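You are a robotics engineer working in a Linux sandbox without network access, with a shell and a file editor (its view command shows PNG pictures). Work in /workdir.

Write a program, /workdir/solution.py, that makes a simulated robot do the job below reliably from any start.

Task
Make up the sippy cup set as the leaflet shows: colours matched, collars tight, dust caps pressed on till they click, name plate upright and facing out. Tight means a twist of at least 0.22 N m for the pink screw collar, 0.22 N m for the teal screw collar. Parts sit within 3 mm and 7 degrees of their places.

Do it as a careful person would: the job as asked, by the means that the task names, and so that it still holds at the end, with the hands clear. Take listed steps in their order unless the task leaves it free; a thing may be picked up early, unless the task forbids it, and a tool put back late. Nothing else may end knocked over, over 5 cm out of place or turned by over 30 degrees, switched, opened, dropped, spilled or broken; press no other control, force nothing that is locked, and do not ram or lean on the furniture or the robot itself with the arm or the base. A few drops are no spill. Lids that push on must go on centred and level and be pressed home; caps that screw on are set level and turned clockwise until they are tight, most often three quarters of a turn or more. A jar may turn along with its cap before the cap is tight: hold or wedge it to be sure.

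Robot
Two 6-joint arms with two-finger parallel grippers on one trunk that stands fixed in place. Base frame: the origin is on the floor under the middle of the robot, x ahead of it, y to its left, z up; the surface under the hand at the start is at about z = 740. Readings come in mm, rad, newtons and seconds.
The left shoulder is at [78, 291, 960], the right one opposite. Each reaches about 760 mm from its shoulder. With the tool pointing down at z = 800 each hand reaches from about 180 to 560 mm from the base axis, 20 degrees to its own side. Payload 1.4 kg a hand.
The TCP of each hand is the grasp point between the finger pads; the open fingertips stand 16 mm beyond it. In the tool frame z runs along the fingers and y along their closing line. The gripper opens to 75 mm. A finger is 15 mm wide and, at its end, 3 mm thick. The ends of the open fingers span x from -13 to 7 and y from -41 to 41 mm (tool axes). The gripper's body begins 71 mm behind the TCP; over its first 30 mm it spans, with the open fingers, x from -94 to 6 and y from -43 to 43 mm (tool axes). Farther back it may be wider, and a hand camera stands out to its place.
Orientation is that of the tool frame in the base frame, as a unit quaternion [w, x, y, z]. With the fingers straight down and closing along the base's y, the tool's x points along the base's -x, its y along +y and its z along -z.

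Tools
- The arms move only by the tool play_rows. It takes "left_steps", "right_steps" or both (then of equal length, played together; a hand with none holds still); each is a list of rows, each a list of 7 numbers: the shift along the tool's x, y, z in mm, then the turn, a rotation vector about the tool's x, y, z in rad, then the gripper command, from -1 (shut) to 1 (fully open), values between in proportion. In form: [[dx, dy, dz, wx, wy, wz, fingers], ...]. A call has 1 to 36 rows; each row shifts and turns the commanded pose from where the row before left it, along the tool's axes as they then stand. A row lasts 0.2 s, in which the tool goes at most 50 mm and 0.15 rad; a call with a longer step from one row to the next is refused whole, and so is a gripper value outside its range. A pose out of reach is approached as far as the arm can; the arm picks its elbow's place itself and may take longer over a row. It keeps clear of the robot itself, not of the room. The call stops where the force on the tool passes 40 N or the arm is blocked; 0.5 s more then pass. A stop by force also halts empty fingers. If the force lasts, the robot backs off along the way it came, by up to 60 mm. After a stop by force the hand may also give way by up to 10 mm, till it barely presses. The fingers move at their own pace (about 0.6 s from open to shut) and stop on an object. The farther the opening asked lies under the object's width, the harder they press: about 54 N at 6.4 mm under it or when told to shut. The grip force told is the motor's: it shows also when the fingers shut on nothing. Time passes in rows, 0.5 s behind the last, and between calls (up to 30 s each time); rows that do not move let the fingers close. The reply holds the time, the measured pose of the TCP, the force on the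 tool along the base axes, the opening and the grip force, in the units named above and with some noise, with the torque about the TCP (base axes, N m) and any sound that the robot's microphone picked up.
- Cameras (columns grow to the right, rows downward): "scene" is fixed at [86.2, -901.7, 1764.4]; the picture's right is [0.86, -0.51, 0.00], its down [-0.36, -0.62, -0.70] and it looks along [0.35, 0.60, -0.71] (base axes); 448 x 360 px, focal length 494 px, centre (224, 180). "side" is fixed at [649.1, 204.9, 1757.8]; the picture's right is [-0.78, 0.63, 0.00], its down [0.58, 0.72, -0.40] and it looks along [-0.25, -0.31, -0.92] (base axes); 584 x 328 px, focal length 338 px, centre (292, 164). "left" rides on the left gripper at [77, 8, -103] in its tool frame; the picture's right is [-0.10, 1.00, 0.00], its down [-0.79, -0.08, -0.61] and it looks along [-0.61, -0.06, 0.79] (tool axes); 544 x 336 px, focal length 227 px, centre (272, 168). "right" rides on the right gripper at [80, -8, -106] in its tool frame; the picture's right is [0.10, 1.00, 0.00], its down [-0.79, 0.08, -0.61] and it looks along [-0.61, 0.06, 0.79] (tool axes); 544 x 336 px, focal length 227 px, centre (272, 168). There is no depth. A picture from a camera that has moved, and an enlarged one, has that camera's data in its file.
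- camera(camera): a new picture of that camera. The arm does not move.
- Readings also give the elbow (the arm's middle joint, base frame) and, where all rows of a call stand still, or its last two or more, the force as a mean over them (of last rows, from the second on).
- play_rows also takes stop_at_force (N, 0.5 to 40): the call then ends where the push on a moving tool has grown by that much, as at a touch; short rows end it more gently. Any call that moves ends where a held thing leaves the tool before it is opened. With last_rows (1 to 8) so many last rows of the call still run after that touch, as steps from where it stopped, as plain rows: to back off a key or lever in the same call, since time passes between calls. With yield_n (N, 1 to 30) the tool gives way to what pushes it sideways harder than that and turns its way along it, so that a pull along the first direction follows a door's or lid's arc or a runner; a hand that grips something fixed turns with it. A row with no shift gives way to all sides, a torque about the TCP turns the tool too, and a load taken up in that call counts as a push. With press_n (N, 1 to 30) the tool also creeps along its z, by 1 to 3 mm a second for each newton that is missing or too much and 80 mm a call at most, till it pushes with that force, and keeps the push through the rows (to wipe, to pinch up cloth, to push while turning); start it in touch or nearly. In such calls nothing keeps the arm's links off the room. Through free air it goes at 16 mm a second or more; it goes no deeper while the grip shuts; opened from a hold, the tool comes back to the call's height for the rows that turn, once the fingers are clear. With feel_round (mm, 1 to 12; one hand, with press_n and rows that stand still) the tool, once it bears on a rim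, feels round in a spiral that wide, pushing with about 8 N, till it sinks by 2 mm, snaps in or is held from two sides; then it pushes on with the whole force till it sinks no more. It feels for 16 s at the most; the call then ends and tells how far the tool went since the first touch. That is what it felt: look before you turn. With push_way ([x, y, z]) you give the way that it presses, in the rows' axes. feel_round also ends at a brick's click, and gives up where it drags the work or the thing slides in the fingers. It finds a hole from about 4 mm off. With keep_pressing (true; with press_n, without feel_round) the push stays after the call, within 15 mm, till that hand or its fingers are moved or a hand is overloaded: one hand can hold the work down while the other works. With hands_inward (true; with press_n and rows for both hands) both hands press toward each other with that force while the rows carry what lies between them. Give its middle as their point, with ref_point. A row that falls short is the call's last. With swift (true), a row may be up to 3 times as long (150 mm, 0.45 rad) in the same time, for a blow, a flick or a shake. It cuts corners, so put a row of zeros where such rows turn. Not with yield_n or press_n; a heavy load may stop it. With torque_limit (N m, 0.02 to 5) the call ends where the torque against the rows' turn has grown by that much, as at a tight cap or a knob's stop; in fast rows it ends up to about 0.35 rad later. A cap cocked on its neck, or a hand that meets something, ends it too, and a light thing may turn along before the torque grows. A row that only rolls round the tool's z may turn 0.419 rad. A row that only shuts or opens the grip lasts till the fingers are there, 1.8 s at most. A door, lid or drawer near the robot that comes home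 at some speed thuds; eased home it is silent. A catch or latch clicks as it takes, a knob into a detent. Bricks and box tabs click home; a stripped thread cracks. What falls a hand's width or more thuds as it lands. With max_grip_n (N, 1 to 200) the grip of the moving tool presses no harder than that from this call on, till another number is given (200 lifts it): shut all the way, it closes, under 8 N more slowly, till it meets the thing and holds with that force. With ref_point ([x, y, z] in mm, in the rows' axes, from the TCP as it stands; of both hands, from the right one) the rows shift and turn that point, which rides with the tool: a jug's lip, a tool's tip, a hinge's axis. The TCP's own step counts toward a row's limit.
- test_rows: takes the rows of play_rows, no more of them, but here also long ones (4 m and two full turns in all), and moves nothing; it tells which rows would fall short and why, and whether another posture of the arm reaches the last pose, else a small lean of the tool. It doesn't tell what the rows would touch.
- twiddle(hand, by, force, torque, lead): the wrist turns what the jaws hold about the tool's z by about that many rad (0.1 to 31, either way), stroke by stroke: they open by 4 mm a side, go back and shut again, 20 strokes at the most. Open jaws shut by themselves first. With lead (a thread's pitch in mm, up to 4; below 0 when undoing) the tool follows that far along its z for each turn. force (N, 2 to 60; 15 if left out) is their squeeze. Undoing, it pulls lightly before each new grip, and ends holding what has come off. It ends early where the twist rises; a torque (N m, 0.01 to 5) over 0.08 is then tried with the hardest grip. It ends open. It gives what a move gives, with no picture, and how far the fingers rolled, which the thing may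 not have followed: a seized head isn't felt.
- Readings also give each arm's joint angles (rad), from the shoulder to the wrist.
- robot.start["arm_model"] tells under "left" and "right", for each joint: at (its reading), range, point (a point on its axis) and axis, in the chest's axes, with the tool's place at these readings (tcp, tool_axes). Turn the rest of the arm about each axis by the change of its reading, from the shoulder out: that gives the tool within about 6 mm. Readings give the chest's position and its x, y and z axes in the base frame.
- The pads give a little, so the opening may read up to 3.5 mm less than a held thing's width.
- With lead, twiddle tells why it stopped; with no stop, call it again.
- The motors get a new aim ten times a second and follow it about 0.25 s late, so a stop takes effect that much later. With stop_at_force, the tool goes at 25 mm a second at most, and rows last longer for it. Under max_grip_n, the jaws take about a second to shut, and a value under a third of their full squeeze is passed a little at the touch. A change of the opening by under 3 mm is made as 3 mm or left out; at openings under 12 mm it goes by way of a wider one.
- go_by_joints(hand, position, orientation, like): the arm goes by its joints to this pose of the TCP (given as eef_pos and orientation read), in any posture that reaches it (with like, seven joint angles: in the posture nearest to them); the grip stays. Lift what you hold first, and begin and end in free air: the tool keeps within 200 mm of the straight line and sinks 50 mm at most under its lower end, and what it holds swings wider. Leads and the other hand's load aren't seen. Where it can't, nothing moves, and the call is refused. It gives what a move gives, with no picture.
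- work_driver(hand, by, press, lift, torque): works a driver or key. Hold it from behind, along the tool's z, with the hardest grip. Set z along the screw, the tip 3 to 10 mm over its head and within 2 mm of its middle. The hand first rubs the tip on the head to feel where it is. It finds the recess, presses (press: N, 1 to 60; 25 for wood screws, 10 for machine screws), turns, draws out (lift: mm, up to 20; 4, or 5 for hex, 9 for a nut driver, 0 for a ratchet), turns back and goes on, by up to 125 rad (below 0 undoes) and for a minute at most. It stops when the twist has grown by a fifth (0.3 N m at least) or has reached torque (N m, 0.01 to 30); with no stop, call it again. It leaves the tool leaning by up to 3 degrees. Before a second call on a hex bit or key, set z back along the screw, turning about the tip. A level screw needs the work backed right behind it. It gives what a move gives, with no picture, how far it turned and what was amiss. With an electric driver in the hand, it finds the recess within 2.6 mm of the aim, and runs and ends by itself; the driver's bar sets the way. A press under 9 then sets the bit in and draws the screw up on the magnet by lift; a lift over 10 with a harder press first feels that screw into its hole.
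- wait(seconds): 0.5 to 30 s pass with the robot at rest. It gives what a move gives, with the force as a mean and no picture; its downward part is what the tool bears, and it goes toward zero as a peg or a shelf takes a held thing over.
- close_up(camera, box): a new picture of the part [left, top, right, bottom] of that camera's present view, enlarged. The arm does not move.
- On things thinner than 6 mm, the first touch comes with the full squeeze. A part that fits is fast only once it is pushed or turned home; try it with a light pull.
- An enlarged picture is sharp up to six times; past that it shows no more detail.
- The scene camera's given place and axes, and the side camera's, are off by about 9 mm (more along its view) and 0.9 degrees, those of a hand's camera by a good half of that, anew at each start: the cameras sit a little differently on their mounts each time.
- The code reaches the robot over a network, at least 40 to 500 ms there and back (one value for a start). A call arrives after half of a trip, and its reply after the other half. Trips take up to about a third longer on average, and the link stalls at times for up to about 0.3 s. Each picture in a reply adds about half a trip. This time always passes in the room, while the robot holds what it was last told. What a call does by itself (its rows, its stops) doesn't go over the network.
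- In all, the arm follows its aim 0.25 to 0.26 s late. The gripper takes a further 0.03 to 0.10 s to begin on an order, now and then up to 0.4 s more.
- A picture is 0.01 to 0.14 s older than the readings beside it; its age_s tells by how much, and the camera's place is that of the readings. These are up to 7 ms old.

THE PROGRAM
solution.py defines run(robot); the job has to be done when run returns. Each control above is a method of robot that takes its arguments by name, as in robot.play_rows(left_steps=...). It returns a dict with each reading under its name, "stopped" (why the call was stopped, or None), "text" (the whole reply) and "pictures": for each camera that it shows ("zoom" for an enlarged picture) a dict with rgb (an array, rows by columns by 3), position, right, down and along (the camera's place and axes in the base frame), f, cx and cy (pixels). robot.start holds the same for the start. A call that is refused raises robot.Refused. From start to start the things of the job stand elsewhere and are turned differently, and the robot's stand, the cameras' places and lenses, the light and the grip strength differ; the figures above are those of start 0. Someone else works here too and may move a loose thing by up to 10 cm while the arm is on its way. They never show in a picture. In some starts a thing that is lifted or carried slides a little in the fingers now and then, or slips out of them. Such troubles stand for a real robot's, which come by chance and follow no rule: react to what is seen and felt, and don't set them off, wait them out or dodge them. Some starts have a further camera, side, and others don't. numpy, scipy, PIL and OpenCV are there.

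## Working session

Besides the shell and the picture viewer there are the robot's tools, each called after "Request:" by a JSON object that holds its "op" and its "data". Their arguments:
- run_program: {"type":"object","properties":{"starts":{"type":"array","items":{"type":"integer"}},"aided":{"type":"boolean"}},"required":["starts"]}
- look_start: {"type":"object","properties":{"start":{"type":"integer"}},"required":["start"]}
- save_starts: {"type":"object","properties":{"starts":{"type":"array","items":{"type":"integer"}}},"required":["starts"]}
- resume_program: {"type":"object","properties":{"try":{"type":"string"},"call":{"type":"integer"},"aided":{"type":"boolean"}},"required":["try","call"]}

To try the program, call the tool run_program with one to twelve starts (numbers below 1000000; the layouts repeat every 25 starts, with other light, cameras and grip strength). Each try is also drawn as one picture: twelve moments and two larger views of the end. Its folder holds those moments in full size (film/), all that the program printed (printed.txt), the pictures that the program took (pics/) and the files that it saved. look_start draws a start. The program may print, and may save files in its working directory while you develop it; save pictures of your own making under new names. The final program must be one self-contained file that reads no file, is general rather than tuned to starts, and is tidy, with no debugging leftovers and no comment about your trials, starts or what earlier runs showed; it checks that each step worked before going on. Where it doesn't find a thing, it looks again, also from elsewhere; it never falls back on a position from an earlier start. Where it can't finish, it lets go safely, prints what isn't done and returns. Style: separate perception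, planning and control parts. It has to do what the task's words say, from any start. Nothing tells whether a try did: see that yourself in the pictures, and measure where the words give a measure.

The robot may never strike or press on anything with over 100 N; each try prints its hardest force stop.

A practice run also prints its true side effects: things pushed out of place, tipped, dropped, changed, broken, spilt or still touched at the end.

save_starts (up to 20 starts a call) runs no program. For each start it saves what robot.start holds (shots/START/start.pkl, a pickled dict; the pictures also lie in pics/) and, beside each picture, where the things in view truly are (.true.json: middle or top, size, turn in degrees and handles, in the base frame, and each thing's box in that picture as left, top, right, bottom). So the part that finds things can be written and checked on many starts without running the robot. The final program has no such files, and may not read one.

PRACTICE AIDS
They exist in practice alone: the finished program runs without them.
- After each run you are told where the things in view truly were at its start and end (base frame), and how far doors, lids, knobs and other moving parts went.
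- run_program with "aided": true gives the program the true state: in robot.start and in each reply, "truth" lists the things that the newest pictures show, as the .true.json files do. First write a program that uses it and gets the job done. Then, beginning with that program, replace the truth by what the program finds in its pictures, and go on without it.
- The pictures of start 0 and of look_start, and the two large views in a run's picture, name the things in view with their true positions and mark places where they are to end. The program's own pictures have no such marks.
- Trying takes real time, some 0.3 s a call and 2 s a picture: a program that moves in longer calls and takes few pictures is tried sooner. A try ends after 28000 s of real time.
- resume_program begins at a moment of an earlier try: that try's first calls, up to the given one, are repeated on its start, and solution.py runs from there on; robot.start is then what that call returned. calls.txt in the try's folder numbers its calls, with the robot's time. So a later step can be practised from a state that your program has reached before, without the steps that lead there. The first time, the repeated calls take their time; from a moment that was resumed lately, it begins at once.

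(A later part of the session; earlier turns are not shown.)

```bash
cd /workdir && cat src/46_finding.py src/48_scene.py src/50_grasps.py
```

```text
# ======================================================================
# Perception: finding a thing in located pictures, however it lies.
# ======================================================================

# How each kind can come to rest: its tilt about its own x in degrees, and how many headings to try.
RESTS = {
    "stand": [(0, 72)],
    "block": [(0, 1)],
    "cup": [(0, 1), (70, 16), (90, 16), (180, 1)],
    "ring": [(0, 24), (35, 18), (62, 24), (180, 24)],
    "spout": [(0, 1), (22, 6), (50, 8), (120, 12)],
    "collar": [(0, 1), (18, 6), (90, 8), (162, 6), (180, 1)],
    "cap": [(0, 1), (20, 6), (90, 8), (160, 6), (180, 1)],
    "plate": [(0, 24), (90, 24), (-90, 24)],
}
CELL = 6.0
CELLS = np.stack(np.meshgrid(np.arange(180, 800, CELL), np.arange(-720, 720, CELL), [0], indexing="ij"), -1)[:, :, 0]
ROUND = ("block", "cup", "spout", "collar", "cap")


def clearance(P, things, table=True, enough=50.0):
    """How far each point is from these things and the table, up to enough."""
    gaps = np.minimum(P[..., 2] - TABLE_Z, enough) if table else np.full(P.shape[:-1], enough)
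    for thing in things:
        offset = P - thing.middle
        near = np.einsum("...i,...i", offset, offset) < (thing.shape.radius + enough) ** 2
        if near.any():
            gaps[near] = np.minimum(gaps[near], thing.distance(P[near]))
    return gaps


def colour_map(views, colour, z):
    """For each cell of the table, the share of views that show this colour at height z."""
    P = CELLS + [0, 0, z]
    votes, seen = np.zeros(P.shape[:2]), np.full(P.shape[:2], 0.6)
    for view in views:
        uv, depth = view.project(P)
        weight = view.shows(P) * (depth < 520)
        votes += weight * view.sample(view.tint(colour), uv)
        seen += weight
    return votes / seen


class Clutter:
    """The big pale things at the back of the table (the leaflet, baskets), as a wall that slopes away."""

    def __init__(self, views):
        pale = (colour_map(views, "white", BOARD_Z) > 0.35) & (CELLS[..., 0] > 350)
        labels = ndimage.label(ndimage.binary_opening(pale, np.ones((3, 3))))[0]
        zone = np.zeros(pale.shape, np.uint8)
        for label in range(1, labels.max() + 1):
            cells = np.argwhere(labels == label)[:, ::-1].astype(np.int32)
            if np.ptp(cells, axis=0).max() * CELL > 100:
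                cv2.fillConvexPoly(zone, cv2.convexHull(cells), 1)
        zone = np.maximum.accumulate(zone, axis=0)
        zone[-1] = 1
        self.outside = (ndimage.distance_transform_edt(1 - zone) - ndimage.distance_transform_edt(zone)) * CELL

    def beside(self, P):
        cell = np.clip(np.round((P[..., :2] - CELLS[0, 0, :2]) / CELL), 0, np.array(CELLS.shape[:2]) - 1).astype(int)
        return self.outside[cell[..., 0], cell[..., 1]]

    def distance(self, P):
        return self.beside(P) + np.maximum(P[..., 2] - TABLE_Z - 70, 0) / 2


def hunches(thing, views, others, clutter, most=5):
    """Places where a patch of the thing's colour and size shows from most sides, the likeliest first."""
    size = min(thing.shape.radius, 60) / CELL
    patches = []
    for z in TABLE_Z + np.array([10, 20] if thing.kind == "spout" else [12, 30, 55]):
        share = colour_map(views, thing.colour, z) ** 2 * (clearance(CELLS + [0, 0, z], others) > 2)
        around = cv2.GaussianBlur(share, (0, 0), size * 1.3)
        patches.append(cv2.GaussianBlur(share * (clutter.outside > 2 * CELL), (0, 0), size / 2) - around)
    patch = np.max(patches, axis=0)
    peaks = (patch == ndimage.maximum_filter(patch, 7)) & (patch > max(0.001, 0.05 * patch.max()))
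    return CELLS[peaks][np.argsort(-patch[peaks])[:most]] + [0, 0, TABLE_Z + 30]


def best_views(views, place, others, most=4):
    """The views that show most of the room about a place, and from near."""
    P = place + np.array(list(itertools.product((-20, 0, 20), (-20, 0, 20), (-8, 12))))
    worth = np.array([v.sees(P, others).mean() ** 2 * v.f ** 0.5 / length(v.eye - place) for v in views])
    return [views[i] for i in np.argsort(-worth)[:most] if worth[i] > 0.15 * worth.max()]


def paint(thing, view):
    """Sample points of a thing, and the colour that they should have in this view."""
    P = thing.shape.sparse
    P = apply(thing.pose, P[P[:, 2] < CUP_SHOULDER - 8])
    from_behind = thing.kind == "plate" and apply(inv(thing.pose), view.eye)[1] > 0
    return P, "wood" if from_behind else thing.colour


def colour_share(thing, views, others):
    right, seen = 0.0, 10.0
    for view in views:
        P, colour = paint(thing, view)
        P = P[view.sees(P, [other for other in others if other.name != thing.name])]
        if len(P):
            right, seen = right + view.sample(view.tint(colour), view.project(P)[0]).sum(), seen + len(P)
    return right / seen


def best_step(thing, steps, views, others=(), blur=2.0):
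    """Of many small steps, the one that best lays a thing on the edges and on its colour: the score and the pose."""
    edges, colours, edge_count, colour_count = np.zeros(len(steps)), np.zeros(len(steps)), 3, 10
    for view in views:
        zoom = view.f / 230
        P, T = thing.outline(view, others, (7 + thing.shape.radius / 12) * zoom ** 0.7)
        if len(P):
            edges += edge_scores(view, P, T, stepped(P, steps, thing.middle), blur * zoom ** 0.7)
            edge_count += len(P)
        P, colour = paint(thing, view)
        P = P[:60][view.sees(P[:60], others)]
        if len(P):
            colours += view.sample(view.tint(colour), view.project(stepped(P, steps, thing.middle))[0]).sum(1)
            colour_count += len(P)
    scores = edges / edge_count + 0.7 * colours / colour_count
    step = steps[scores.argmax()]
    return scores.max(), shifted(turned(thing.pose, step[3:], thing.middle), step[:3])


def rough_pose(thing, tilt, count, place, views):
    """The best pose near a place for one way that the thing can rest, and its score."""
    grid = np.arange(-24, 25, 4.0) * (3.5 if thing.kind == "stand" else 1.5 if thing.shape.radius > 50 else 1)
    steps = np.array(list(itertools.product(grid, grid, (0.0, 9.0), [0], [0], [0])))
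    trials = []
    for yaw in np.arange(count if thing.kind != "ring" or tilt % 180 else count // 2) * 2 * np.pi / count:
        R = rot(UP * yaw) @ rot([tilt * DEG, 0, 0])
        foot = np.r_[(place - R @ thing.shape.middle)[:2], TABLE_Z - (thing.shape.skin @ R[2]).min()]
        trials.append(best_step(thing.at(frame(foot, R)), steps, views))
    return max(trials, key=lambda r: r[0])


def stood(thing, others):
    """The thing with its doubt, and set exactly level where it plainly stands on a level."""
    if lean(thing.pose) < 7 * DEG and thing.kind != "ring":
        for level in (TABLE_Z, BOARD_Z):
            pose = turned(thing.pose, rotvec(rot_between(thing.pose[:3, 2], UP)), thing.middle)
            if abs(pose[2, 3] - level) < 3:
                pose[2, 3] = level
                gap = clearance(thing.at(pose).skin, [o for o in others if o.kind == "board"]).min()
                if abs(gap) < 0.5 or thing.kind == "plate":
                    return thing.at(pose, spread((2, 2, 0.3), (0.3, 0.3, 3)))
    return thing.at(thing.pose, spread(2, 3))


def judge(thing, views, others, reach, turn):
    """Fits a thing from a rough pose. Gives it back with how believable the result is."""
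    others = [other for other in others if other.name != thing.name]
    for share in (0.5, 0.25):
        thing = thing.at(best_step(thing, draws(spread(reach, turn) * share ** 2, 500), views, others, 1.5)[1])
    thing.doubt = spread(reach, turn)
    Fit(views, [thing], others).run(reach * 0.6)
    thing = stood(thing, others)
    quality = Fit(views, [thing], others).run(2).quality(thing)
    if any(other.kind == thing.kind and length(other.middle - thing.middle) < 20 for other in others):
        return 0.0, thing
    hover = max(clearance(thing.skin, others).min(), TABLE_Z - thing.skin[:, 2].min())
    plain = 0.3 if thing.kind in ("spout", "plate") else 0.6
    usual = 1.0 if lean(thing.pose) < 35 * DEG else 0.8
    return usual * quality * min(1, colour_share(thing, views, others) / plain) * ramp(hover, 14, 3), thing


def candidates(thing, views, others, places):
    """Believable poses of a thing near these places, with their scores, the best first."""
    others = [other for other in others if other.name != thing.name]
    rough = []
    for place in places:
        near = best_views(views, place, others)
        for tilt, count in RESTS[thing.kind] if near else ():
            score, pose = rough_pose(thing, tilt, count, place, near)
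            rough.append((score * (1.2 if tilt < 30 else 1), pose, near))
    rough = sorted(rough, key=lambda r: -r[0])[:8]
    reach, turn = {"stand": (12, 3), "block": (6, 3)}.get(thing.kind, (6, 12))
    return sorted((judge(thing.at(pose), near, others, reach, turn) for _, pose, near in rough), key=lambda r: -r[0])
# ======================================================================
# Perception: all that is known about the table.
# ======================================================================

COLOURS = ("pink", "teal")
BELIEVABLE = 0.24


def kit():
    """The things to find, the big ones first because they hide the others."""
    things = [Thing("stand", "stand", colour="wood")]
    things += [Thing(f"block {n}", "block", colour="wood") for n in (1, 2)]
    for kind, shade in (("cup", "pale "), ("ring", ""), ("collar", ""), ("cap", "pale ")):
        things += [Thing(f"{colour} {kind}", kind, colour=shade + colour) for colour in COLOURS]
    things += [Thing(f"spout {n}", "spout", colour="white") for n in (1, 2)]
    return things + [Thing("plate", "plate", colour="purple")]


class Scene:
    """The things whose place is known, by name."""

    def __init__(self):
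        self.things, self.clutter = {}, Clutter([])

    def others(self, *things):
        names = [thing.name for thing in things]
        return [other for other in self.things.values() if other.name not in names]

    def put(self, thing):
        self.things[thing.name] = thing
        return thing

    def likely_poses(self, thing):
        """Poses worth trying before a search: where the thing was, and where the kit keeps it."""
        poses = [self.things[thing.name].pose] if thing.name in self.things else []
        if thing.kind == "plate":
            poses += [self.things["board"].pose @ level_frame(*HOLDER_AT, yaw) for yaw in (0, np.pi)]
        return poses

    def find(self, thing, views, places=None):
        """Looks for a thing in located pictures and notes it. Tells whether it was there."""
        others = self.others(thing)
        found = []
        for pose in self.likely_poses(thing):
            near = best_views(views, thing.at(pose).middle, others)
            if near:
                found.append(judge(thing.at(pose), near, others, 2.5, 2))
        if max((score for score, _ in found), default=0) < 1.5 * BELIEVABLE:
            if places is None:
                places = list(hunches(thing, views, others, self.clutter))
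                if thing.kind == "block":
                    places += list(hunches(Thing("ring", "ring", colour="teal"), views, others, self.clutter, 3))
            found += candidates(thing, views, others, places)
        score, best = max(found, key=lambda entry: entry[0], default=(0, None))
        if score > BELIEVABLE:
            self.put(best)
        return score > BELIEVABLE
# ======================================================================
# Planning: the ways to take each kind of thing.
# ======================================================================

class Grasp:
    """A tool pose in a thing's frame, with the thing's width there and a cost.

    Grasps of one family hold the thing alike once the fingers have shut and squared it up.
    """

    def __init__(self, family, point, depth, yaw, tilt, skew, width, cost=0.0):
        square = pointing(point, yaw * DEG, tilt * DEG)
        self.tool = square @ frame(R=rot([skew * DEG, 0, 0])) @ frame((0, 0, -depth))
        self.held = inv(square @ frame((0, 0, -depth)))
        self.family, self.skew, self.width = family, skew, width
        self.cost = cost + (skew / 10) ** 2 + (max(abs(tilt - 15) - 10, 0) / 22) ** 2
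        self.opening = min(width + 20, OPENING)

    def as_held(self, held, yaw):
        """This grasp for a thing that truly sits at held in the hand, with the thing turned by yaw."""
        other = copy.copy(self)
        other.held = held @ level_frame(0, 0, 0, yaw)
        other.tool, other.cost = inv(other.held), 0.0
        return other


def contact_height(toe, depth, tilt):
    """Where the pads meet a thing's axis when the fingertips reach down to the height toe."""
    return toe + (16 - depth) * abs(np.cos(tilt * DEG)) + 7 * abs(np.sin(tilt * DEG))


def round_grasps(toe, depth, width, tilts, skews=(0, -10, 10, -20, 20)):
    return [Grasp((toe, tilt), (0, 0, contact_height(toe, depth, tilt)), depth, yaw, tilt, skew, width)
            for yaw in range(0, 360, 15) for tilt in tilts for skew in skews]


def ring_grasps():
    """Across the rim, clear of the handles."""
    return [Grasp((yaw % 180, tilt), (0, 0, contact_height(43, 11, tilt)), 11, yaw, tilt, skew, 58,
                  (max(abs(yaw % 180 - 90) - 40, 0) / 20) ** 2)
            for yaw in (*range(34, 147, 8), *range(214, 327, 8)) for tilt in range(-49, 57, 7) for skew in (0, -12, 12)]


def plate_grasps():
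    """By its faces, near its upper edge."""
    return [Grasp((x, yaw, tilt), (x, 0, 38), 10, yaw, tilt, 0, 3, (x / 40) ** 2)
            for x in range(-32, 33, 8) for yaw in (0, 180) for tilt in range(-10, 51, 5)]


GRASPS = {
    "cup": round_grasps(52, 0, 58, range(-70, 77, 7), (0, -10, 10)),
    "ring": ring_grasps(),
    "spout": round_grasps(11.6, 10, 23, range(-35, 92, 7)),
    "collar": round_grasps(2.5, 11, 56, range(-35, 92, 7)),
    "cap": round_grasps(3, 8, 48, range(-35, 92, 7)),
    "plate": plate_grasps(),
}
# How hard each kind is gripped (N), and how far it is lifted to come clear of its seat.
SQUEEZE = {"cup": 25, "ring": 18, "spout": 10, "collar": 25, "cap": 12, "plate": 25}
LIFT = {"cup": 25, "ring": 32, "spout": 20, "collar": 46, "cap": 32, "plate": 24}
# How high over its seat each kind is lined up for the last time, and how high it is let go.
ENTRY = {"cup": 17, "ring": 27, "spout": 9, "collar": 17, "cap": 9, "plate": 15}
DROP = {"cup": 0.5, "ring": 5.0, "spout": 0.7, "collar": 3.0, "cap": 1.0, "plate": 0.5}
STAND_OFF = 50.0
```

```bash
cd /workdir && cat src/52_planner.py src/70_arm.py
```

```text
# ======================================================================
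# Planning: where a hand can go, and how a part gets to its place.
# ======================================================================

def backed(tool, distance=STAND_OFF):
    return tool @ frame((0, 0, -distance))


def carried(poses, points):
    """Points of a frame at each of many poses."""
    return points @ poses[:, :3, :3].transpose(0, 2, 1) + poses[:, None, :3, 3]


class Planner:
    """Plans for one arm among the things of the scene."""

    def __init__(self, linkage, scene):
        self.linkage, self.scene = linkage, scene

    def room(self, tools):
        return self.linkage.room(self.linkage.inverse(tools))

    def tightness(self, tools, gap, things, slack=0.0):
        """The cost of having the gripper at each of these poses; it is infinite where it would touch something."""
        P = carried(tools, gripper_skin(gap))
        flat = [t for t in things if t.kind == "board"]
        low = clearance(P, flat).min(1)
        near = clearance(P, [t for t in things if t.kind != "board"], table=False).min(1)
        cost = 3 * ramp(near, 14, 2) ** 2 + ramp(low, 4, 1) + 4 * ramp(self.scene.clutter.distance(P).min(1), 12, -25)
        return np.where((low > 1.0 - 2 * slack) & (near > 2.0 - 2.5 * slack), cost, np.inf)

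    def options(self, thing, grasps, slack=0.0):
        """For each family, the best of these grasps of a thing as it lies: {family: (cost, grasp)}."""
        tools = thing.pose @ np.array([g.tool for g in grasps])
        lifted = frame(UP * LIFT[thing.kind]) @ tools
        room = np.min([self.room(T) for T in (tools, lifted, backed(tools))], axis=0)
        costs = np.array([g.cost for g in grasps]) + 2 * ramp(room, 0.4, 0.05) ** 2 + awkwardness(self.linkage, tools)
        costs[room < 0.05 - 0.15 * slack] = np.inf
        others = self.scene.others(thing)
        for opening in {g.opening for g in grasps}:
            for distance, share in ((0, 1.0), (STAND_OFF / 2, 0.3), (STAND_OFF, 0.3)):
                rows = np.flatnonzero(np.isfinite(costs) & [g.opening == opening for g in grasps])
                if len(rows):
                    at = backed(tools[rows], distance)
                    costs[rows] += share * self.tightness(at, opening, others, slack)
                    costs[rows[thing.distance(carried(at, gripper_skin(opening))).min(1) < 2.5 - 5 * slack]] = np.inf
        best = {}
        for i in np.argsort(costs)[:np.isfinite(costs).sum()]:
            best.setdefault(grasps[i].family, (costs[i], grasps[i]))
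        return best

    def sweep(self, thing, grasp):
        """The widest clockwise stroke about a thing's axis with this grasp: its first and last yaw."""
        yaws = np.radians(np.arange(180, -180, -5))
        tools = np.array([thing.pose @ level_frame(0, 0, 0, yaw - heading(thing.pose @ grasp.tool) + np.pi) @ grasp.tool
                          for yaw in yaws])
        free = np.min([self.room(T) for T in (tools, backed(tools, 20))], axis=0) > 0.15
        free &= self.tightness(tools, grasp.opening, self.scene.others(thing)) < 3.5
        runs = [list(run) for ok, run in itertools.groupby(range(len(yaws)), lambda i: free[i]) if ok]
        return tools[max(runs, key=len, default=[])]

    def gaps(self, postures, body, things):
        """The least clearance of the hand's body and of the forearm in each posture."""
        hand = carried(self.linkage.forward(postures), body)
        forearm = carried(self.linkage.links(postures)[2], np.linspace(*self.linkage.points[2:4], 4))
        gaps = np.minimum(clearance(hand, things).min(1), clearance(forearm, things, enough=100).min(1) - 55)
        return np.minimum(gaps, self.scene.clutter.distance(hand).min(1))

    def line(self, a, b):
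        """Postures from a to b, some 12 mm apart."""
        ends = self.linkage.forward(np.array([a, b]))
        n = int(max(np.abs(b - a).max() / 0.05, length(difference(*ends)[:3]) / 12)) + 2
        return np.linspace(a, b, n)

    def path(self, start, goal, body, things):
        """Postures that lead the tool from start to goal through free air, or None."""
        ends = self.linkage.inverse(np.array([start, goal]))
        tight = self.gaps(ends, body, things)

        def free(a, b):
            postures = self.line(a, b)
            places = self.linkage.forward(postures)[:, None, :3, 3]
            away = np.linalg.norm(places - [start[:3, 3], goal[:3, 3]], axis=-1)
            return np.all(self.gaps(postures, body, things) > np.minimum((tight - 1.5 + away / 6).min(1), 25))

        def ways_out(tool, q):
            inward = unit((self.linkage.base - tool[:3, 3]) * [1, 1, 0])
            shifts = [UP * up + inward * back + np.cross(UP, inward) * side
                      for up in (10, 40, 80, 130, 190) for back in (0, 40, 90, 150) for side in (0, -60, 60)]
            postures = self.linkage.inverse(np.array([shifted(tool, s) for s in sorted(shifts, key=length)]))
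            return [q, *postures[self.linkage.room(postures) > -0.1]]

        outs, ins = ways_out(start, ends[0]), ways_out(goal, ends[1])
        leads_out = functools.cache(lambda i: i == 0 or free(ends[0], outs[i]))
        leads_in = functools.cache(lambda j: j == 0 or free(ins[j], ends[1]))
        for i, j in sorted(itertools.product(range(len(outs)), range(len(ins))), key=lambda p: p[0] ** 2 + p[1] ** 2):
            if leads_out(i) and leads_in(j) and free(outs[i], ins[j]):
                return [ends[0], *[outs[i]] * (i > 0), *[ins[j]] * (j > 0), ends[1]]
        return None


def awkwardness(linkage, tools):
    """A small cost for a wrist that is rolled or bent far from straight."""
    q = linkage.inverse(tools)
    return 0.15 * q[:, 5] ** 2 + 0.5 * q[:, 4] ** 2


def free_spots(thing, scene, most=7):
    """Places on the board, in reach of both arms, where a thing can stand with room around it."""
    board, others = scene.things["board"], [t for t in scene.others(thing) if t.kind != "board"]
    P = np.array(list(itertools.product(np.arange(-330, 331, 10.0), np.arange(-70, 71, 10.0), [20.0])))
    P = apply(board.pose, P)
    room = np.min([clearance(P + UP * z, others, False, 100) for z in (0, 30)], axis=0) - thing.shape.radius
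    merit = np.minimum(room, 35) - np.hypot(P[:, 0] - 400, P[:, 1]) / 8
    merit[room < (-20 if thing.kind == "cup" else 6)] = -np.inf
    spots = []
    while len(spots) < most and np.isfinite(merit.max()):
        spots.append(P[merit.argmax()] - 20 * UP)
        merit[np.linalg.norm(P - P[merit.argmax()], axis=1) < 45] = -np.inf
    return spots


def resting(thing, spot, tilt, yaw):
    """The pose of a thing that lies over a spot with this tilt about its own x."""
    R = rot(UP * yaw) @ rot([tilt, 0, 0])
    return frame(np.r_[(spot - R @ thing.shape.middle)[:2], spot[2] - (thing.shape.skin @ R[2]).min()], R)


def way_stations(thing, scene):
    """Poses in which a thing may be set down on its way."""
    spots, yaws = free_spots(thing, scene), np.radians(np.arange(0, 360, 20))
    if thing.kind == "ring":
        blocks = [t for t in scene.others(thing) if t.kind == "block"]
        rings = [t for t in scene.others(thing) if t.kind == "ring"]
        poses = [level_frame(*(b.pose[:3, 3] + UP * RING_ON_BLOCK), yaw) for b in blocks for yaw in yaws[:9]
                 if all(length((b.middle - r.middle)[:2]) > 20 for r in rings)]
    elif thing.kind == "plate":
        poses = [scene.things["board"].pose @ level_frame(*HOLDER_AT, yaw) for yaw in (0, np.pi)]
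    else:
        poses = [frame(spot) for spot in spots]
    if lean(thing.pose) > 40 * DEG and thing.kind in LYING:
        poses += [resting(thing, spot, LYING[thing.kind], yaw) for spot in spots[:2] for yaw in yaws]
    others = [t for t in scene.others(thing) if t.kind != "board" and not (thing.kind, t.kind) == ("ring", "block")]
    return [pose for pose in poses if clearance(thing.at(pose).skin, others, table=False).min() > 8]


LYING = {"cup": 90 * DEG, "ring": 62 * DEG}


class Move:
    """One hand takes a thing with a grasp and sets it down at a pose."""

    def __init__(self, side, grasp, pose, final):
        self.side, self.grasp, self.pose, self.final = side, grasp, pose, final


def plan_moves(thing, goals, scene, planners):
    """The cheapest chain of moves that brings a thing to one of the goals, given as (pose, cost), or None."""
    stations = way_stations(thing, scene)
    poses = [thing.pose, *(pose for pose, _ in goals), *stations]
    extras = [0.0, *(cost for _, cost in goals), *[MOVE_COST] * len(stations)]
    grasps = GRASPS[thing.kind], [g for g in GRASPS[thing.kind] if not g.skew]
    options = functools.cache(lambda i, side: planners[side].options(thing.at(poses[i]), grasps[i > 0]))
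    last = len(goals)

    def best_move(i, j):
        moves = [(cost + options(j, side)[family][0] + extras[j], Move(side, grasp, poses[j], j <= last))
                 for side in planners for family, (cost, grasp) in options(i, side).items()
                 if family in options(j, side)]
        return min(moves, key=lambda m: m[0], default=(np.inf, None))

    queue, done = [(0.0, 0, [])], set()
    while queue:
        queue.sort(key=lambda entry: entry[0])
        cost, i, moves = queue.pop(0)
        if 0 < i <= last:
            return moves
        if i in done:
            continue
        done.add(i)
        for j in range(1, len(poses)):
            finished = min((c for c, k, _ in queue if 0 < k <= last), default=np.inf)
            if j not in done and cost + extras[j] < finished:
                step, move = best_move(i, j)
                if move is not None:
                    queue.append((cost + step, j, moves + [move]))
    return None


MOVE_COST = 4.0
# ======================================================================
# Control: one arm, moved by what its motors read.
# ======================================================================

class Arm:
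    """Plays rows and keeps track of the pose that the arm was last told to take."""

    MOST_ROWS = 36

    def __init__(self, robot, side):
        self.robot, self.side = robot, side
        chest = frame(robot.start["chest position"], np.transpose(robot.start["chest axes"]))
        self.linkage = Linkage(robot.start["arm_model"][side], chest)
        self.note(robot.start)
        self.aim, self.jaws = self.reading, 1.0
        self.sag, self.steps = np.zeros(6), 0

    def note(self, reply):
        self.reply = reply
        w, x, y, z = reply[self.side + "_orientation"]
        self.reading = frame(reply[self.side + "_eef_pos"], Rotation.from_quat([x, y, z, w]).as_matrix())
        self.gap = reply[self.side + "_finger_gap"]
        self.force = np.array(reply[self.side + "_contact_force"])
        self.moment = np.array(reply[self.side + "_moment"])

    def rows_through(self, poses, pace):
        rows, at = [], self.aim
        for pose in poses:
            step = difference(pose, at)
            n = int(np.ceil(max(length(step[:3]) / pace, length(step[3:]) / 0.13, 1e-6)))
            for i in range(n):
                axes = between(at, pose, i / n)[:3, :3]
                rows.append([*(step[:3] @ axes / n), *(step[3:] @ axes / n)])
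            at = pose
        return rows

    def play(self, poses=(), pace=35.0, rest=1, **options):
        """Goes through poses at pace mm a row, then stands for some rows. Tells why it stopped, if it did."""
        rows = self.rows_through(poses, pace) + [[0.0] * 6] * rest
        rows = [[float(v) for v in (*row, self.jaws)] for row in rows]
        for first in range(0, len(rows), self.MOST_ROWS):
            self.note(self.robot.play_rows(**{self.side + "_steps": rows[first:first + self.MOST_ROWS]}, **options))
            if self.reply["stopped"]:
                self.aim = self.reading
                return self.reply["stopped"]
        self.aim = poses[-1] if len(poses) else self.aim
        return None

    def go(self, readings, **options):
        """Moves so that the motors read these poses in turn, allowing for how the arm sags and trails."""
        far = length(difference(readings[-1], self.reading)[:3]) > 8
        stopped = self.play([nudged(pose, self.sag) for pose in readings], **options)
        self.steps = 0 if far or stopped else self.steps + 1
        self.sag += (1.0, 0.7, 0.5, 0.35)[min(self.steps, 3)] * (difference(self.aim, self.reading) - self.sag)
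        return stopped
```

```bash
cd /workdir && cat src/72_hand.py src/80_job.py dev/x_dbg.py dev/x_1.py dev/build.py dev/lg.sh dev/show.py dev/st.py
```

```text
# ======================================================================
# Control: a hand with its camera, moved by where it truly is.
# ======================================================================

class Mishap(Exception):
    """A step did not go as planned; the job takes stock and tries again."""


class Lost(Mishap):
    """A thing is not where it was."""


class Hand:
    """An arm, its gripper and its camera. A held thing has its pose in the tool frame."""

    def __init__(self, robot, side, scene):
        self.robot, self.side, self.scene = robot, side, scene
        self.sign = 1 if side == "left" else -1
        self.arm = Arm(robot, side)
        told_mount = inv(self.arm.reading) @ View(robot.start["pictures"][side]).pose
        self.calibration = Calibration(self.arm.linkage, told_mount)
        self.planner = Planner(self.arm.linkage, scene)
        self.balance, self.held = 1.0, None
        self.fix = np.eye(4)

    @property
    def tool(self):
        return self.fix @ self.calibration.tool(self.arm.reading)

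    @property
    def load(self):
        """The held thing as it lies in the room."""
        return self.held.at(self.tool @ self.held.pose)

    # ---- seeing

    def picture(self):
        return self.robot.camera(camera=self.side)["pictures"][self.side]

    def view(self, picture, pose):
        view = View(picture, pose, self.balance)
        view.block_gripper(self.calibration.mount, self.arm.gap)
        return view

    def locate(self, picture, reading):
        """Makes a view of a picture by finding its camera from the board."""
        prior, doubt = self.calibration.camera(reading)
        view = self.view(picture, prior)
        others = self.scene.others() + ([self.load] if self.held else [])
        fit = locate_camera([view], [self.scene.things["board"]], others, doubt)
        return view, fit.doubt()

    def close_up(self, view, P):
        """An enlarged view of these points."""
        uv = view.project(P)[0]
        middle, half = (uv.min(0) + uv.max(0)) / 2, np.maximum(np.ptp(uv, axis=0) / 2 + 14, 45)
        middle = np.clip(middle, 30, view.size - 30)
        box = [int(v) for v in (*np.maximum(middle - half, 0), *np.minimum(middle + half, view.size))]
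        return self.view(self.robot.close_up(camera=self.side, box=box)["pictures"]["zoom"], view.pose)

    def look(self, target=None, spot=None):
        """Measures the camera, the held thing and a target (near a spot). Gives the views and the target's score."""
        view, doubt = self.locate(self.picture(), self.arm.reading)
        self.fix = view.pose @ inv(self.calibration.camera(self.arm.reading)[0])
        P = [thing.skin for thing in (target, self.held and self.load) if thing]
        if target and spot is not None:
            P[0] = P[0][np.linalg.norm(P[0] - spot, axis=1) < 55]
        views = [self.close_up(view, np.vstack(P)), view]
        if self.held:
            self.measure_held(views[0])
        score = 0.0
        if target:
            score, doubt = self.measure_target(target, views, doubt)
        self.calibration.learn(self.arm.reading, view.pose, doubt)
        self.fix = view.pose @ inv(self.calibration.camera(self.arm.reading)[0])
        return views, score

    def measure_held(self, view):
        """Fits the held thing, which may have slid or pivoted between the pads."""
        view = copy.copy(view)
        view.pose = self.calibration.mount
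        best = None
        for doubt, reach in ((self.held.doubt, 2), (spread((5, 1, 5), (3, 14, 3)), 5)):
            trial = self.held.at(self.held.pose, doubt)
            if reach > 2:
                trial.pose = best_step(trial, draws(doubt, 1500), [view])[1]
            quality = Fit([view], [trial]).run(reach).quality(trial)
            if best is None or quality > 1.15 * best[0]:
                best = quality, trial.pose
        self.held.pose, self.held_quality = best[1], best[0]

    def measure_target(self, target, views, camera_doubt):
        """Fits a thing near its known pose, and the camera with it. Gives the score and the camera's doubt."""
        others = self.scene.others(target) + ([self.load] if self.held else [])
        prior, board = views[1].pose, self.scene.things["board"]
        offset = lever(target.middle - views[1].eye)
        trial = target.at(target.pose, target.doubt + offset @ camera_doubt @ offset.T)
        trial.pose = best_step(trial, draws(trial.doubt, 600), views[:1], others, 1.5)[1]
        score = Fit(views[:1], [trial], others).run(2.5).quality(trial)
        if score < BELIEVABLE:
            return score, camera_doubt
        trial.doubt = target.doubt
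        fit = Fit(views, [trial, board], others, 4 * camera_doubt, prior)
        fit.priors[0] = target.pose, fit.priors[0][1]
        fit.run(1.5)
        target.pose = trial.pose
        return score, fit.doubt()

    # ---- moving

    def reading_for(self, tool):
        return self.calibration.reading(inv(self.fix) @ tool)

    def check(self, stopped):
        """Raises a mishap if a move that should have met nothing was stopped or lost its load."""
        if self.held and self.arm.gap < self.width - max(2.0, self.width / 6) - 3.5 * (self.width > 10):
            self.held = None
            raise Lost("it slipped out of the fingers")
        if stopped:
            raise Mishap(f"the {self.side} arm was stopped: {stopped}")

    def glide(self, tool, pace=14.0, within=1.0):
        """Goes straight to a pose and settles on it."""
        wanted = self.reading_for(tool)
        for _ in range(7):
            miss = difference(wanted, self.arm.reading)
            if length(miss[:3] * [1, 1, 0.7]) < within and length(miss[3:]) < max(within, 0.8) * DEG:
                return
            self.check(self.arm.go([wanted], pace=pace))

    def body(self):
        """Points on the gripper and on what it holds, in the tool frame."""
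        skin = gripper_skin(round(self.arm.gap))
        return np.vstack([skin, self.held.skin[::3]]) if self.held else skin

    def travel(self, tool, within=2.0):
        """Goes to a pose through free air."""
        things = self.scene.others(self.held) if self.held else self.scene.others()
        corners = self.planner.path(self.tool, tool, self.body(), things)
        if corners is None:
            raise Mishap("there is no free way")
        postures = np.vstack([self.planner.line(a, b)[::-2][::-1] for a, b in zip(corners, corners[1:])])
        self.fix = np.eye(4)
        self.check(self.arm.go([self.reading_for(T) for T in self.arm.linkage.forward(postures[1:])], pace=40.0))
        self.glide(tool, within=within)

    def park(self):
        self.travel(pointing((230, self.sign * 430, 1000), self.sign * 0.5, 0), within=15)

    def open(self, gap=OPENING):
        self.held = None
        self.arm.jaws = 2 * min(gap, OPENING) / OPENING - 1
        self.check(self.arm.play(rest=2))

    def shut(self, force):
        self.arm.jaws = -1.0
        self.check(self.arm.play(rest=3, max_grip_n=force))

    # ---- handling

    def take(self, thing, grasp):
        """Goes to a thing, makes sure of where it lies, grips it and lifts it."""
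        planned = thing.pose
        self.open(grasp.opening)
        self.travel(backed(planned @ grasp.tool))
        for distance in (14, 0):
            views, score = self.look(thing)
            if score < BELIEVABLE or colour_share(thing, views[:1], self.scene.others()) < 0.15:
                if not self.scene.find(thing, views, [thing.middle]):
                    raise Lost(f"the {thing.name} is not where it was")
                raise Mishap(f"the {thing.name} lies differently")
            if length(difference(thing.pose @ grasp.tool, planned @ grasp.tool)[:3]) > 8:
                raise Mishap(f"the {thing.name} lies differently")
            self.glide(backed(thing.pose @ grasp.tool, distance), within=1.0)
        was = inv(self.tool) @ thing.pose
        self.shut(SQUEEZE[thing.kind])
        if not -4.5 < self.arm.gap - grasp.width < 4 or self.arm.gap < 1:
            self.open(grasp.opening)
            self.glide(backed(self.tool), within=3)
            raise Lost(f"the fingers missed the {thing.name}")
        slid = (was[:3, 3] - inv(grasp.tool)[:3, 3]) * [1, 0, 1]
        self.held = thing.at(shifted(grasp.held, slid), spread((1.5, 0.7, 1.5), (1.5 + abs(grasp.skew) / 3, 4, 1.5)))
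        self.width, self.grasp = grasp.width, grasp
        self.glide(shifted(self.tool, UP * LIFT[thing.kind]), within=3)
        self.look()

    def line_up(self, anchor, seat, height, within):
        """Brings the held thing to a height over its seat, which is a pose in the anchor's frame."""
        for _ in range(4):
            if anchor.kind == "board":
                self.look()
            elif self.look(anchor, (anchor.pose @ seat)[:3, 3])[1] < BELIEVABLE:
                raise Lost(f"the {anchor.name} is not where it was")
            wanted = shifted(anchor.pose @ seat, UP * height)
            miss = difference(wanted, self.load.pose)
            if length(miss[:2]) < within and abs(miss[2]) < 2 and length(miss[3:5]) < 1.5 * DEG:
                return
            self.glide(wanted @ inv(self.held.pose), within=0.8 * within)

    def lower(self, anchor, seat, height):
        """Lowers the held thing in short steps, keeping it over its seat."""
        wanted = self.reading_for(shifted(anchor.pose @ seat, UP * height) @ inv(self.held.pose))
        fall = self.arm.reading[2, 3] - wanted[2, 3]
        for above in np.linspace(fall, 0, int(abs(fall) / 4) + 2)[1:]:
            self.check(self.arm.go([shifted(wanted, UP * above)], pace=2.5))

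    def bring(self, anchor, pose):
        """Carries the held thing over a pose and lines it up. Gives that pose in the anchor's frame."""
        kind = self.held.kind
        yaws = np.arange(0, 360, 5 if kind in ROUND else 180 if kind == "ring" else 360) * DEG
        grasps = [self.grasp.as_held(self.held.pose, yaw) for yaw in yaws]
        best = self.planner.options(self.held.at(pose), grasps, slack=1.0)
        if not best:
            raise Mishap(f"the {self.held.name} cannot be set down as it is held")
        self.held.pose = best[self.grasp.family][1].held
        seat = inv(anchor.pose) @ pose
        self.travel(shifted(pose, UP * LIFT[kind]) @ inv(self.held.pose))
        self.line_up(anchor, seat, LIFT[kind], 1.5)
        self.lower(anchor, seat, ENTRY[kind])
        self.line_up(anchor, seat, ENTRY[kind], 2.0 if anchor.kind == "board" else 0.8)
        return seat

    def let_go(self, pose):
        """Opens the fingers, backs off and looks where the thing has come to lie."""
        thing = self.scene.put(self.held.at(pose, spread(1.5, 3)))
        self.open(self.grasp.opening)
        self.glide(backed(self.tool), within=3)
        if self.look(thing)[1] < BELIEVABLE:
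            raise Lost(f"the {thing.name} is not where it was set down")
        return thing
# ======================================================================
# The job.
# ======================================================================

# Where each hand looks from: x, y to its own side, z, yaw to its own side and outward tilt in degrees.
LOOKOUTS = [(305, 250, 980, 0, 0), (305, 430, 980, 10, 0), (440, 420, 975, 5, 25),
            (440, 250, 975, 0, 25), (430, 70, 975, -10, 25), (305, 70, 980, -10, 3)]


class Job:
    def __init__(self, robot):
        self.scene = Scene()
        self.hands = {side: Hand(robot, side, self.scene) for side in ("right", "left")}
        self.planners = {side: hand.planner for side, hand in self.hands.items()}
        self.parked = set()

    def lookouts(self, hand):
        return [pointing((x, hand.sign * y, z), hand.sign * yaw * DEG, tilt * DEG) for x, y, z, yaw, tilt in LOOKOUTS]

    def use(self, side):
        """Gives a hand, with the other one out of its way."""
        for other in self.hands.values():
            if other.side != side and other.side not in self.parked:
                other.park()
                self.parked.add(other.side)
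        self.parked.discard(side)
        return self.hands[side]

    def first_survey(self):
        """Looks the table over with both hands, and learns the cameras and the board's place."""
        shots = {}
        for side in ("left", "right"):
            hand, shots[side] = self.use(side), []
            for pose in self.lookouts(hand):
                hand.travel(pose, within=25)
                shots[side].append((hand.picture(), hand.arm.reading))
            hand.balance = np.median([white_balance(picture["rgb"]) for picture, _ in shots[side]], axis=0)
            hand.calibration.fit_mount([View(picture, None, hand.balance) for picture, _ in shots[side]])
        rough = [self.hands[side].view(picture, None) for side in shots for picture, _ in shots[side]]
        self.scene.put(Thing("board", "board", guess_board(rough)))
        views = []
        for side in shots:
            for picture, reading in (shots[side][i] for i in (0, 1, 5, 3, 4, 2)):
                view, doubt = self.hands[side].locate(picture, reading)
                self.hands[side].calibration.learn(reading, view.pose, doubt)
                views.append(view)
        self.scene.clutter = Clutter(views)
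        for thing in kit():
            self.scene.find(thing, views)

    def survey(self):
        views = []
        for side in ("left", "right"):
            hand = self.use(side)
            for pose in self.lookouts(hand):
                hand.travel(pose, within=25)
                views.append(hand.locate(hand.picture(), hand.arm.reading)[0])
        for thing in kit():
            self.scene.find(thing, views)

    def seat(self, kind, colour):
        """What a part goes on, and the pose that it takes there."""
        stand = self.scene.things["stand"]
        if kind == "plate":
            return stand, stand.pose @ frame((0, SLOT_Y, SLOT_FLOOR))
        if kind == "cup":
            return stand, stand.pose @ frame((*WELLS[colour], WELL_FLOOR))
        cup = self.scene.things[f"{colour} cup"]
        return cup, frame(apply(cup.pose, UP * SEATS[kind]), stand.pose[:3, :3])

    def support(self, pose):
        """The block under a pose, or else the board."""
        blocks = [t for t in self.scene.others() if t.kind == "block" and length((t.pose - pose)[:2, 3]) < 10]
        return blocks[0] if blocks else self.scene.things["board"]

    def place(self, name, colour):
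        for _ in range(6):
            thing = self.scene.things[name]
            anchor, pose = self.seat(thing.kind, colour)
            moves = plan_moves(thing, [(pose, 0)], self.scene, self.planners)
            if moves is None:
                return False
            move, hand = moves[0], self.use(moves[0].side)
            try:
                hand.take(thing, move.grasp)
                if move.final:
                    seat = hand.bring(anchor, move.pose)
                    hand.lower(anchor, seat, DROP[thing.kind])
                    hand.look(anchor, move.pose[:3, 3])
                    hand.let_go(anchor.pose @ seat)
                    return True
                anchor = self.support(move.pose)
                seat = hand.bring(anchor, move.pose)
                hand.lower(anchor, seat, 1.0)
                hand.let_go(anchor.pose @ seat)
            except Lost as mishap:
                print(mishap)
                self.survey()
            except Mishap as mishap:
                print(mishap)
                if hand.held:
                    raise
        return False
import pickle,time,traceback,os,sys
np.set_printoptions(precision=1,suppress=True,linewidth=200,legacy="1.25")
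LOGF=open('log.txt','w');PICS=[];CALLS=[0];TRUTH={}
def log(*a): print('[%d]'%CALLS[0],*a,file=LOGF,flush=True)
class Spy:
    def __init__(s,r): s.r=r;s.start=r.start;s.Refused=r.Refused
    def __getattr__(s,n):
        f=getattr(s.r,n)
        def g(**k):
            CALLS[0]+=1;o=f(**k)
            for t in o.get('truth') or []: TRUTH[t['name']+(str(round(t['centre'][1]/60)) if 'spout' in t['name'] or 'block' in t['name'] else '')]=t
            if n not in('camera','close_up'):
                sd='left' if 'left_steps' in k else 'right'
                extra=[l for l in o['text'].split('\n') if l and not l.startswith(('clock','left_','right_','chest','truth','left joints','right joints'))]
                log('   ',n,sd[0],len(k.get(sd+'_steps',[])),{a:b for a,b in k.items() if 'steps' not in a} or '',np.array(o[sd+'_eef_pos']),'F',np.array(o[sd+'_contact_force']),'M',o[sd+'_moment'],'gap',o[sd+'_finger_gap'],o[sd+'_grip_force'],o['stopped'] or '',' '.join(extra)[:400])
            return o
        return g
def _draw(im,view,P,col):
    for u in view.project(P)[0]:
        if abs(u).max()<5000: cv2.circle(im,(int(u[0]*16),int(u[1]*16)),14,col,-1,cv2.LINE_AA,4)
def snap(hand,view,things,label):
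    im=np.clip(view.rgb,0,255).astype('u1');others=hand.scene.others(*([hand.held] if hand.held else []))+([hand.load] if hand.held else [])
    for t,c in zip(things,((255,255,0),(255,0,0),(0,255,0),(0,255,0))):
        if t: _draw(im,view,t.outline(view,others,9)[0],c)
    cv2.putText(im,'%d %s'%(CALLS[0],label),(4,16),0,.5,(0,255,255),1);os.makedirs('dbg',exist_ok=True);cv2.imwrite('dbg/%04d.jpg'%CALLS[0],im[:,:,::-1])
def D(A,B): return difference(A,B)*[1,1,1,57.3,57.3,57.3]
_look=Hand.look
def look(self,target=None,spot=None):
    t0=self.tool;p0=target and target.pose;h0=self.held and self.held.pose
    views,score=_look(self,target,spot)
    log('look',self.side[0],target and target.name,'%.2f'%score,'dtool',D(self.tool,t0),'dtarget',target and D(target.pose,p0),target and target.pose[:3,3],'held',self.held and (round(self.held_quality,2),D(self.held.pose,h0)))
    snap(self,views[0],[target,self.held and self.load],'%s %.2f'%(target and target.name,score))
    PICS.append(dict(call=CALLS[0],views=[(cv2.imencode('.png',np.clip(v.rgb,0,255).astype('u1'))[1],v.f,v.centre,v.pose) for v in views],mount=self.calibration.mount,gap=self.arm.gap,target=target and target.name,held=self.held and (self.held.name,self.held.kind,self.held.pose,self.held.colour,h0),things=[(t.name,t.kind,t.pose,t.doubt,t.colour) for t in self.scene.others()],p0=p0))
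    return views,score
Hand.look=look
def _wrap(cls,name,fmt):
    f=getattr(cls,name)
    def g(self,*a,**k):
        log('>',name,fmt(self,*a));t0=time.time()
        try: return f(self,*a,**k)
        except Mishap as e: log('! ',name,e);raise
    setattr(cls,name,g)
_wrap(Hand,'take',lambda s,t,g:(s.side,t.name,g.family,g.skew,t.pose[:3,3],round(lean(t.pose)/DEG)))
_wrap(Hand,'line_up',lambda s,a,seat,h,w:(h,w))
_wrap(Hand,'lower',lambda s,a,seat,h:(h,'miss',D(shifted(a.pose@seat,UP*h),s.load.pose)))
_wrap(Hand,'let_go',lambda s,p:('miss',D(p,s.load.pose)))
_wrap(Hand,'travel',lambda s,T,*a:(s.side,T[:3,3]))
_find=Scene.find
def find(self,thing,views,places=None):
    ok=_find(self,thing,views,places);t=self.things.get(thing.name)
    log('find',thing.name,ok,t and t.pose[:3,3],t and round(lean(t.pose)/DEG));return ok
Scene.find=find
def save_state(job,tag):
    S=dict(things=[(t.name,t.kind,t.pose,t.doubt,t.colour) for t in job.scene.others()],clutter=job.scene.clutter.outside,parked=job.parked,call=CALLS[0],hands={})
    for s,h in job.hands.items():
        c=h.calibration;S['hands'][s]=dict(balance=h.balance,told=c.told_mount,mount=c.mount,sights=c.sights,solver=c.solver,weights=c.weights,fix=h.fix,aim=h.arm.aim,sag=h.arm.sag,jaws=h.arm.jaws)
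    pickle.dump(S,open('state_%s.pkl'%tag.replace(' ','_'),'wb'));log('STATE',tag)
def load_state(robot,path,start):
    S=pickle.load(open(path,'rb'));now=robot.start;st=pickle.load(open(start,'rb'));robot.start=st;job=Job(robot);robot.start=now
    job.scene.things={a[0]:Thing(*a) for a in S['things']};job.scene.clutter.outside=S['clutter'];job.parked=S['parked'];CALLS[0]=S['call']
    o=robot.wait(seconds=0.5)
    for s,h in job.hands.items():
        d=S['hands'][s];c=h.calibration;h.balance=d['balance'];c.told_mount=d['told'];c.mount=d['mount'];c.sights=d['sights'];c.solver=d['solver'];c.weights=d['weights'];h.fix=d['fix'];h.arm.aim=d['aim'];h.arm.jaws=d['jaws'];h.arm.sag=d['sag'];h.arm.note(o)
    return job
def run(robot):
    robot=Spy(robot);t0=time.time()
    if 'arm_model' in robot.start: pickle.dump(robot.start,open('start.pkl','wb'))
    try: main(robot)
    except Exception: log(traceback.format_exc());print(traceback.format_exc()[-600:])
    pickle.dump(PICS,open('looks.pkl','wb'));log('T',time.time()-t0,'cpu',time.process_time())
def main(robot):
    job=Job(robot);job.first_survey();save_state(job,'survey')
    for nm,c in (('pink cup','pink'),('teal cup','teal'),('teal ring','teal'),('pink ring','pink'),('spout 1','teal'),('spout 2','pink')):
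        ok=job.place(nm,c);print(nm,ok);save_state(job,nm)
import glob,sys
def source(upto=99,extra=()):
    fs=[f for f in sorted(glob.glob('/workdir/src/*.py')) if int(f.split('/')[-1][:2])<=upto]
    return '\n\n\n'.join(open(f).read().strip('\n') for f in fs+list(extra))+'\n'
if __name__=='__main__':
    upto=int(sys.argv[1]) if len(sys.argv)>1 else 99
    s=source(upto,sys.argv[2:]); compile(s,'solution.py','exec'); open('/workdir/solution.py','w').write(s); print(len(s.split('\n')),'lines')
#!/bin/bash
# lg.sh run from to [noplay]
f=$(ls -d /workdir/runs/$1*|head -1)/log.txt
awk -v a=$2 -v b=$3 '{ if (match($0,/^\[[0-9]+\]/)) n=substr($0,2,RLENGTH-2)+0; if (n>=a && n<=b) print }' $f | ( [ -n "$4" ] && grep -v -E 'play_rows [lr] [0-9]+  \[.*[0-9] +$' || cat ) | sed 's/array//g; s/np.float64//g; s/  */ /g; s/play_rows //; s/\[ /[/g; s/\. / /g; s/[(),]//g' | cut -c1-${W:-220}
import sys,glob,cv2,numpy as np
sys.path.insert(0,'/workdir/dev')
from mont import mont
r=glob.glob('/workdir/runs/%s*'%sys.argv[1])[0];a,b=int(sys.argv[2]),int(sys.argv[3]);sc=float(sys.argv[4]) if len(sys.argv)>4 else .75
F=[f for f in sorted(glob.glob(r+'/dbg/*.jpg')) if a<=int(f[-8:-4])<=b]
mont([cv2.imread(f)[:,:,::-1] for f in F],int(1650/544/sc),'/workdir/tmp/a.png',sc,['']*len(F))
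from util import *
class R: pass
def loadst(run,tag):
    S=pickle.load(open(f'/workdir/runs/{run}/state_{tag}.pkl','rb'));r=R();r.start=pickle.load(open(f'/workdir/runs/{run}/start.pkl','rb'));job=Job(r)
    job.scene.things={a[0]:Thing(*a) for a in S['things']};job.scene.clutter.outside=S['clutter']
    for s,h in job.hands.items():
        d=S['hands'][s];c=h.calibration;h.balance=d['balance'];c.told_mount=d['told'];c.mount=d['mount'];c.sights=d['sights'];c.solver=d['solver'];c.weights=d['weights'];h.fix=d['fix'];h.arm.aim=h.arm.reading=d['aim']
    return job
```

```bash
cd /workdir && ls runs/015_start0 runs/015_start32; grep -n -E 'STATE|! ' runs/015_start0/log.txt | cut -c1-150; echo; grep -n -E 'STATE|! ' runs/015_start32/log.txt | cut -c1-150; tail -1 runs/015_start0/log.txt; tail -1 runs/015_start32/log.txt
```

```text
runs/015_start0:
calls.txt
dbg
film
film.png
log.txt
looks.pkl
pics
printed.txt
solution.py
start.pkl
state_pink_cup.pkl
state_pink_ring.pkl
state_spout_1.pkl
state_spout_2.pkl
state_survey.pkl
state_teal_cup.pkl
state_teal_ring.pkl

runs/015_start32:
calls.txt
dbg
film
film.png
log.txt
looks.pkl
pics
printed.txt
solution.py
start.pkl
state_pink_cup.pkl
state_pink_ring.pkl
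state_spout_1.pkl
state_spout_2.pkl
state_survey.pkl
state_teal_cup.pkl
state_teal_ring.pkl
43:[26] STATE survey
83:[65] STATE pink cup
135:[118] STATE teal cup
190:[175] STATE teal ring
240:[225] !  let_go the pink ring is not where it was set down
290:[256] !  take the pink ring is not where it was
340:[287] !  take the pink ring is not where it was
390:[318] !  take the pink ring is not where it was
440:[349] !  take the pink ring is not where it was
490:[380] !  take the pink ring lies differently
491:[380] STATE pink ring
598:[487] STATE spout 1
612:[498] !  take the spout 2 is not where it was
667:[535] !  take the spout 2 is not where it was
817:[669] !  let_go the spout 2 is not where it was set down
916:[754] !  let_go the spout 2 is not where it was set down
959:[780] STATE spout 2

43:[26] STATE survey
81:[63] STATE pink cup
135:[118] STATE teal cup
175:[157] STATE teal ring
185:[163] !  take the pink ring is not where it was
348:[313] STATE pink ring
464:[428] STATE spout 1
475:[435] !  take the spout 2 is not where it was
525:[466] !  take the spout 2 is not where it was
579:[502] !  take the spout 2 is not where it was
629:[533] !  take the spout 2 is not where it was
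681:[567] !  take the spout 2 is not where it was
756:[624] STATE spout 2
[780] T 1160.795988559723 cpu 270.997654593
[624] T 979.2327945232391 cpu 145.964139937
```

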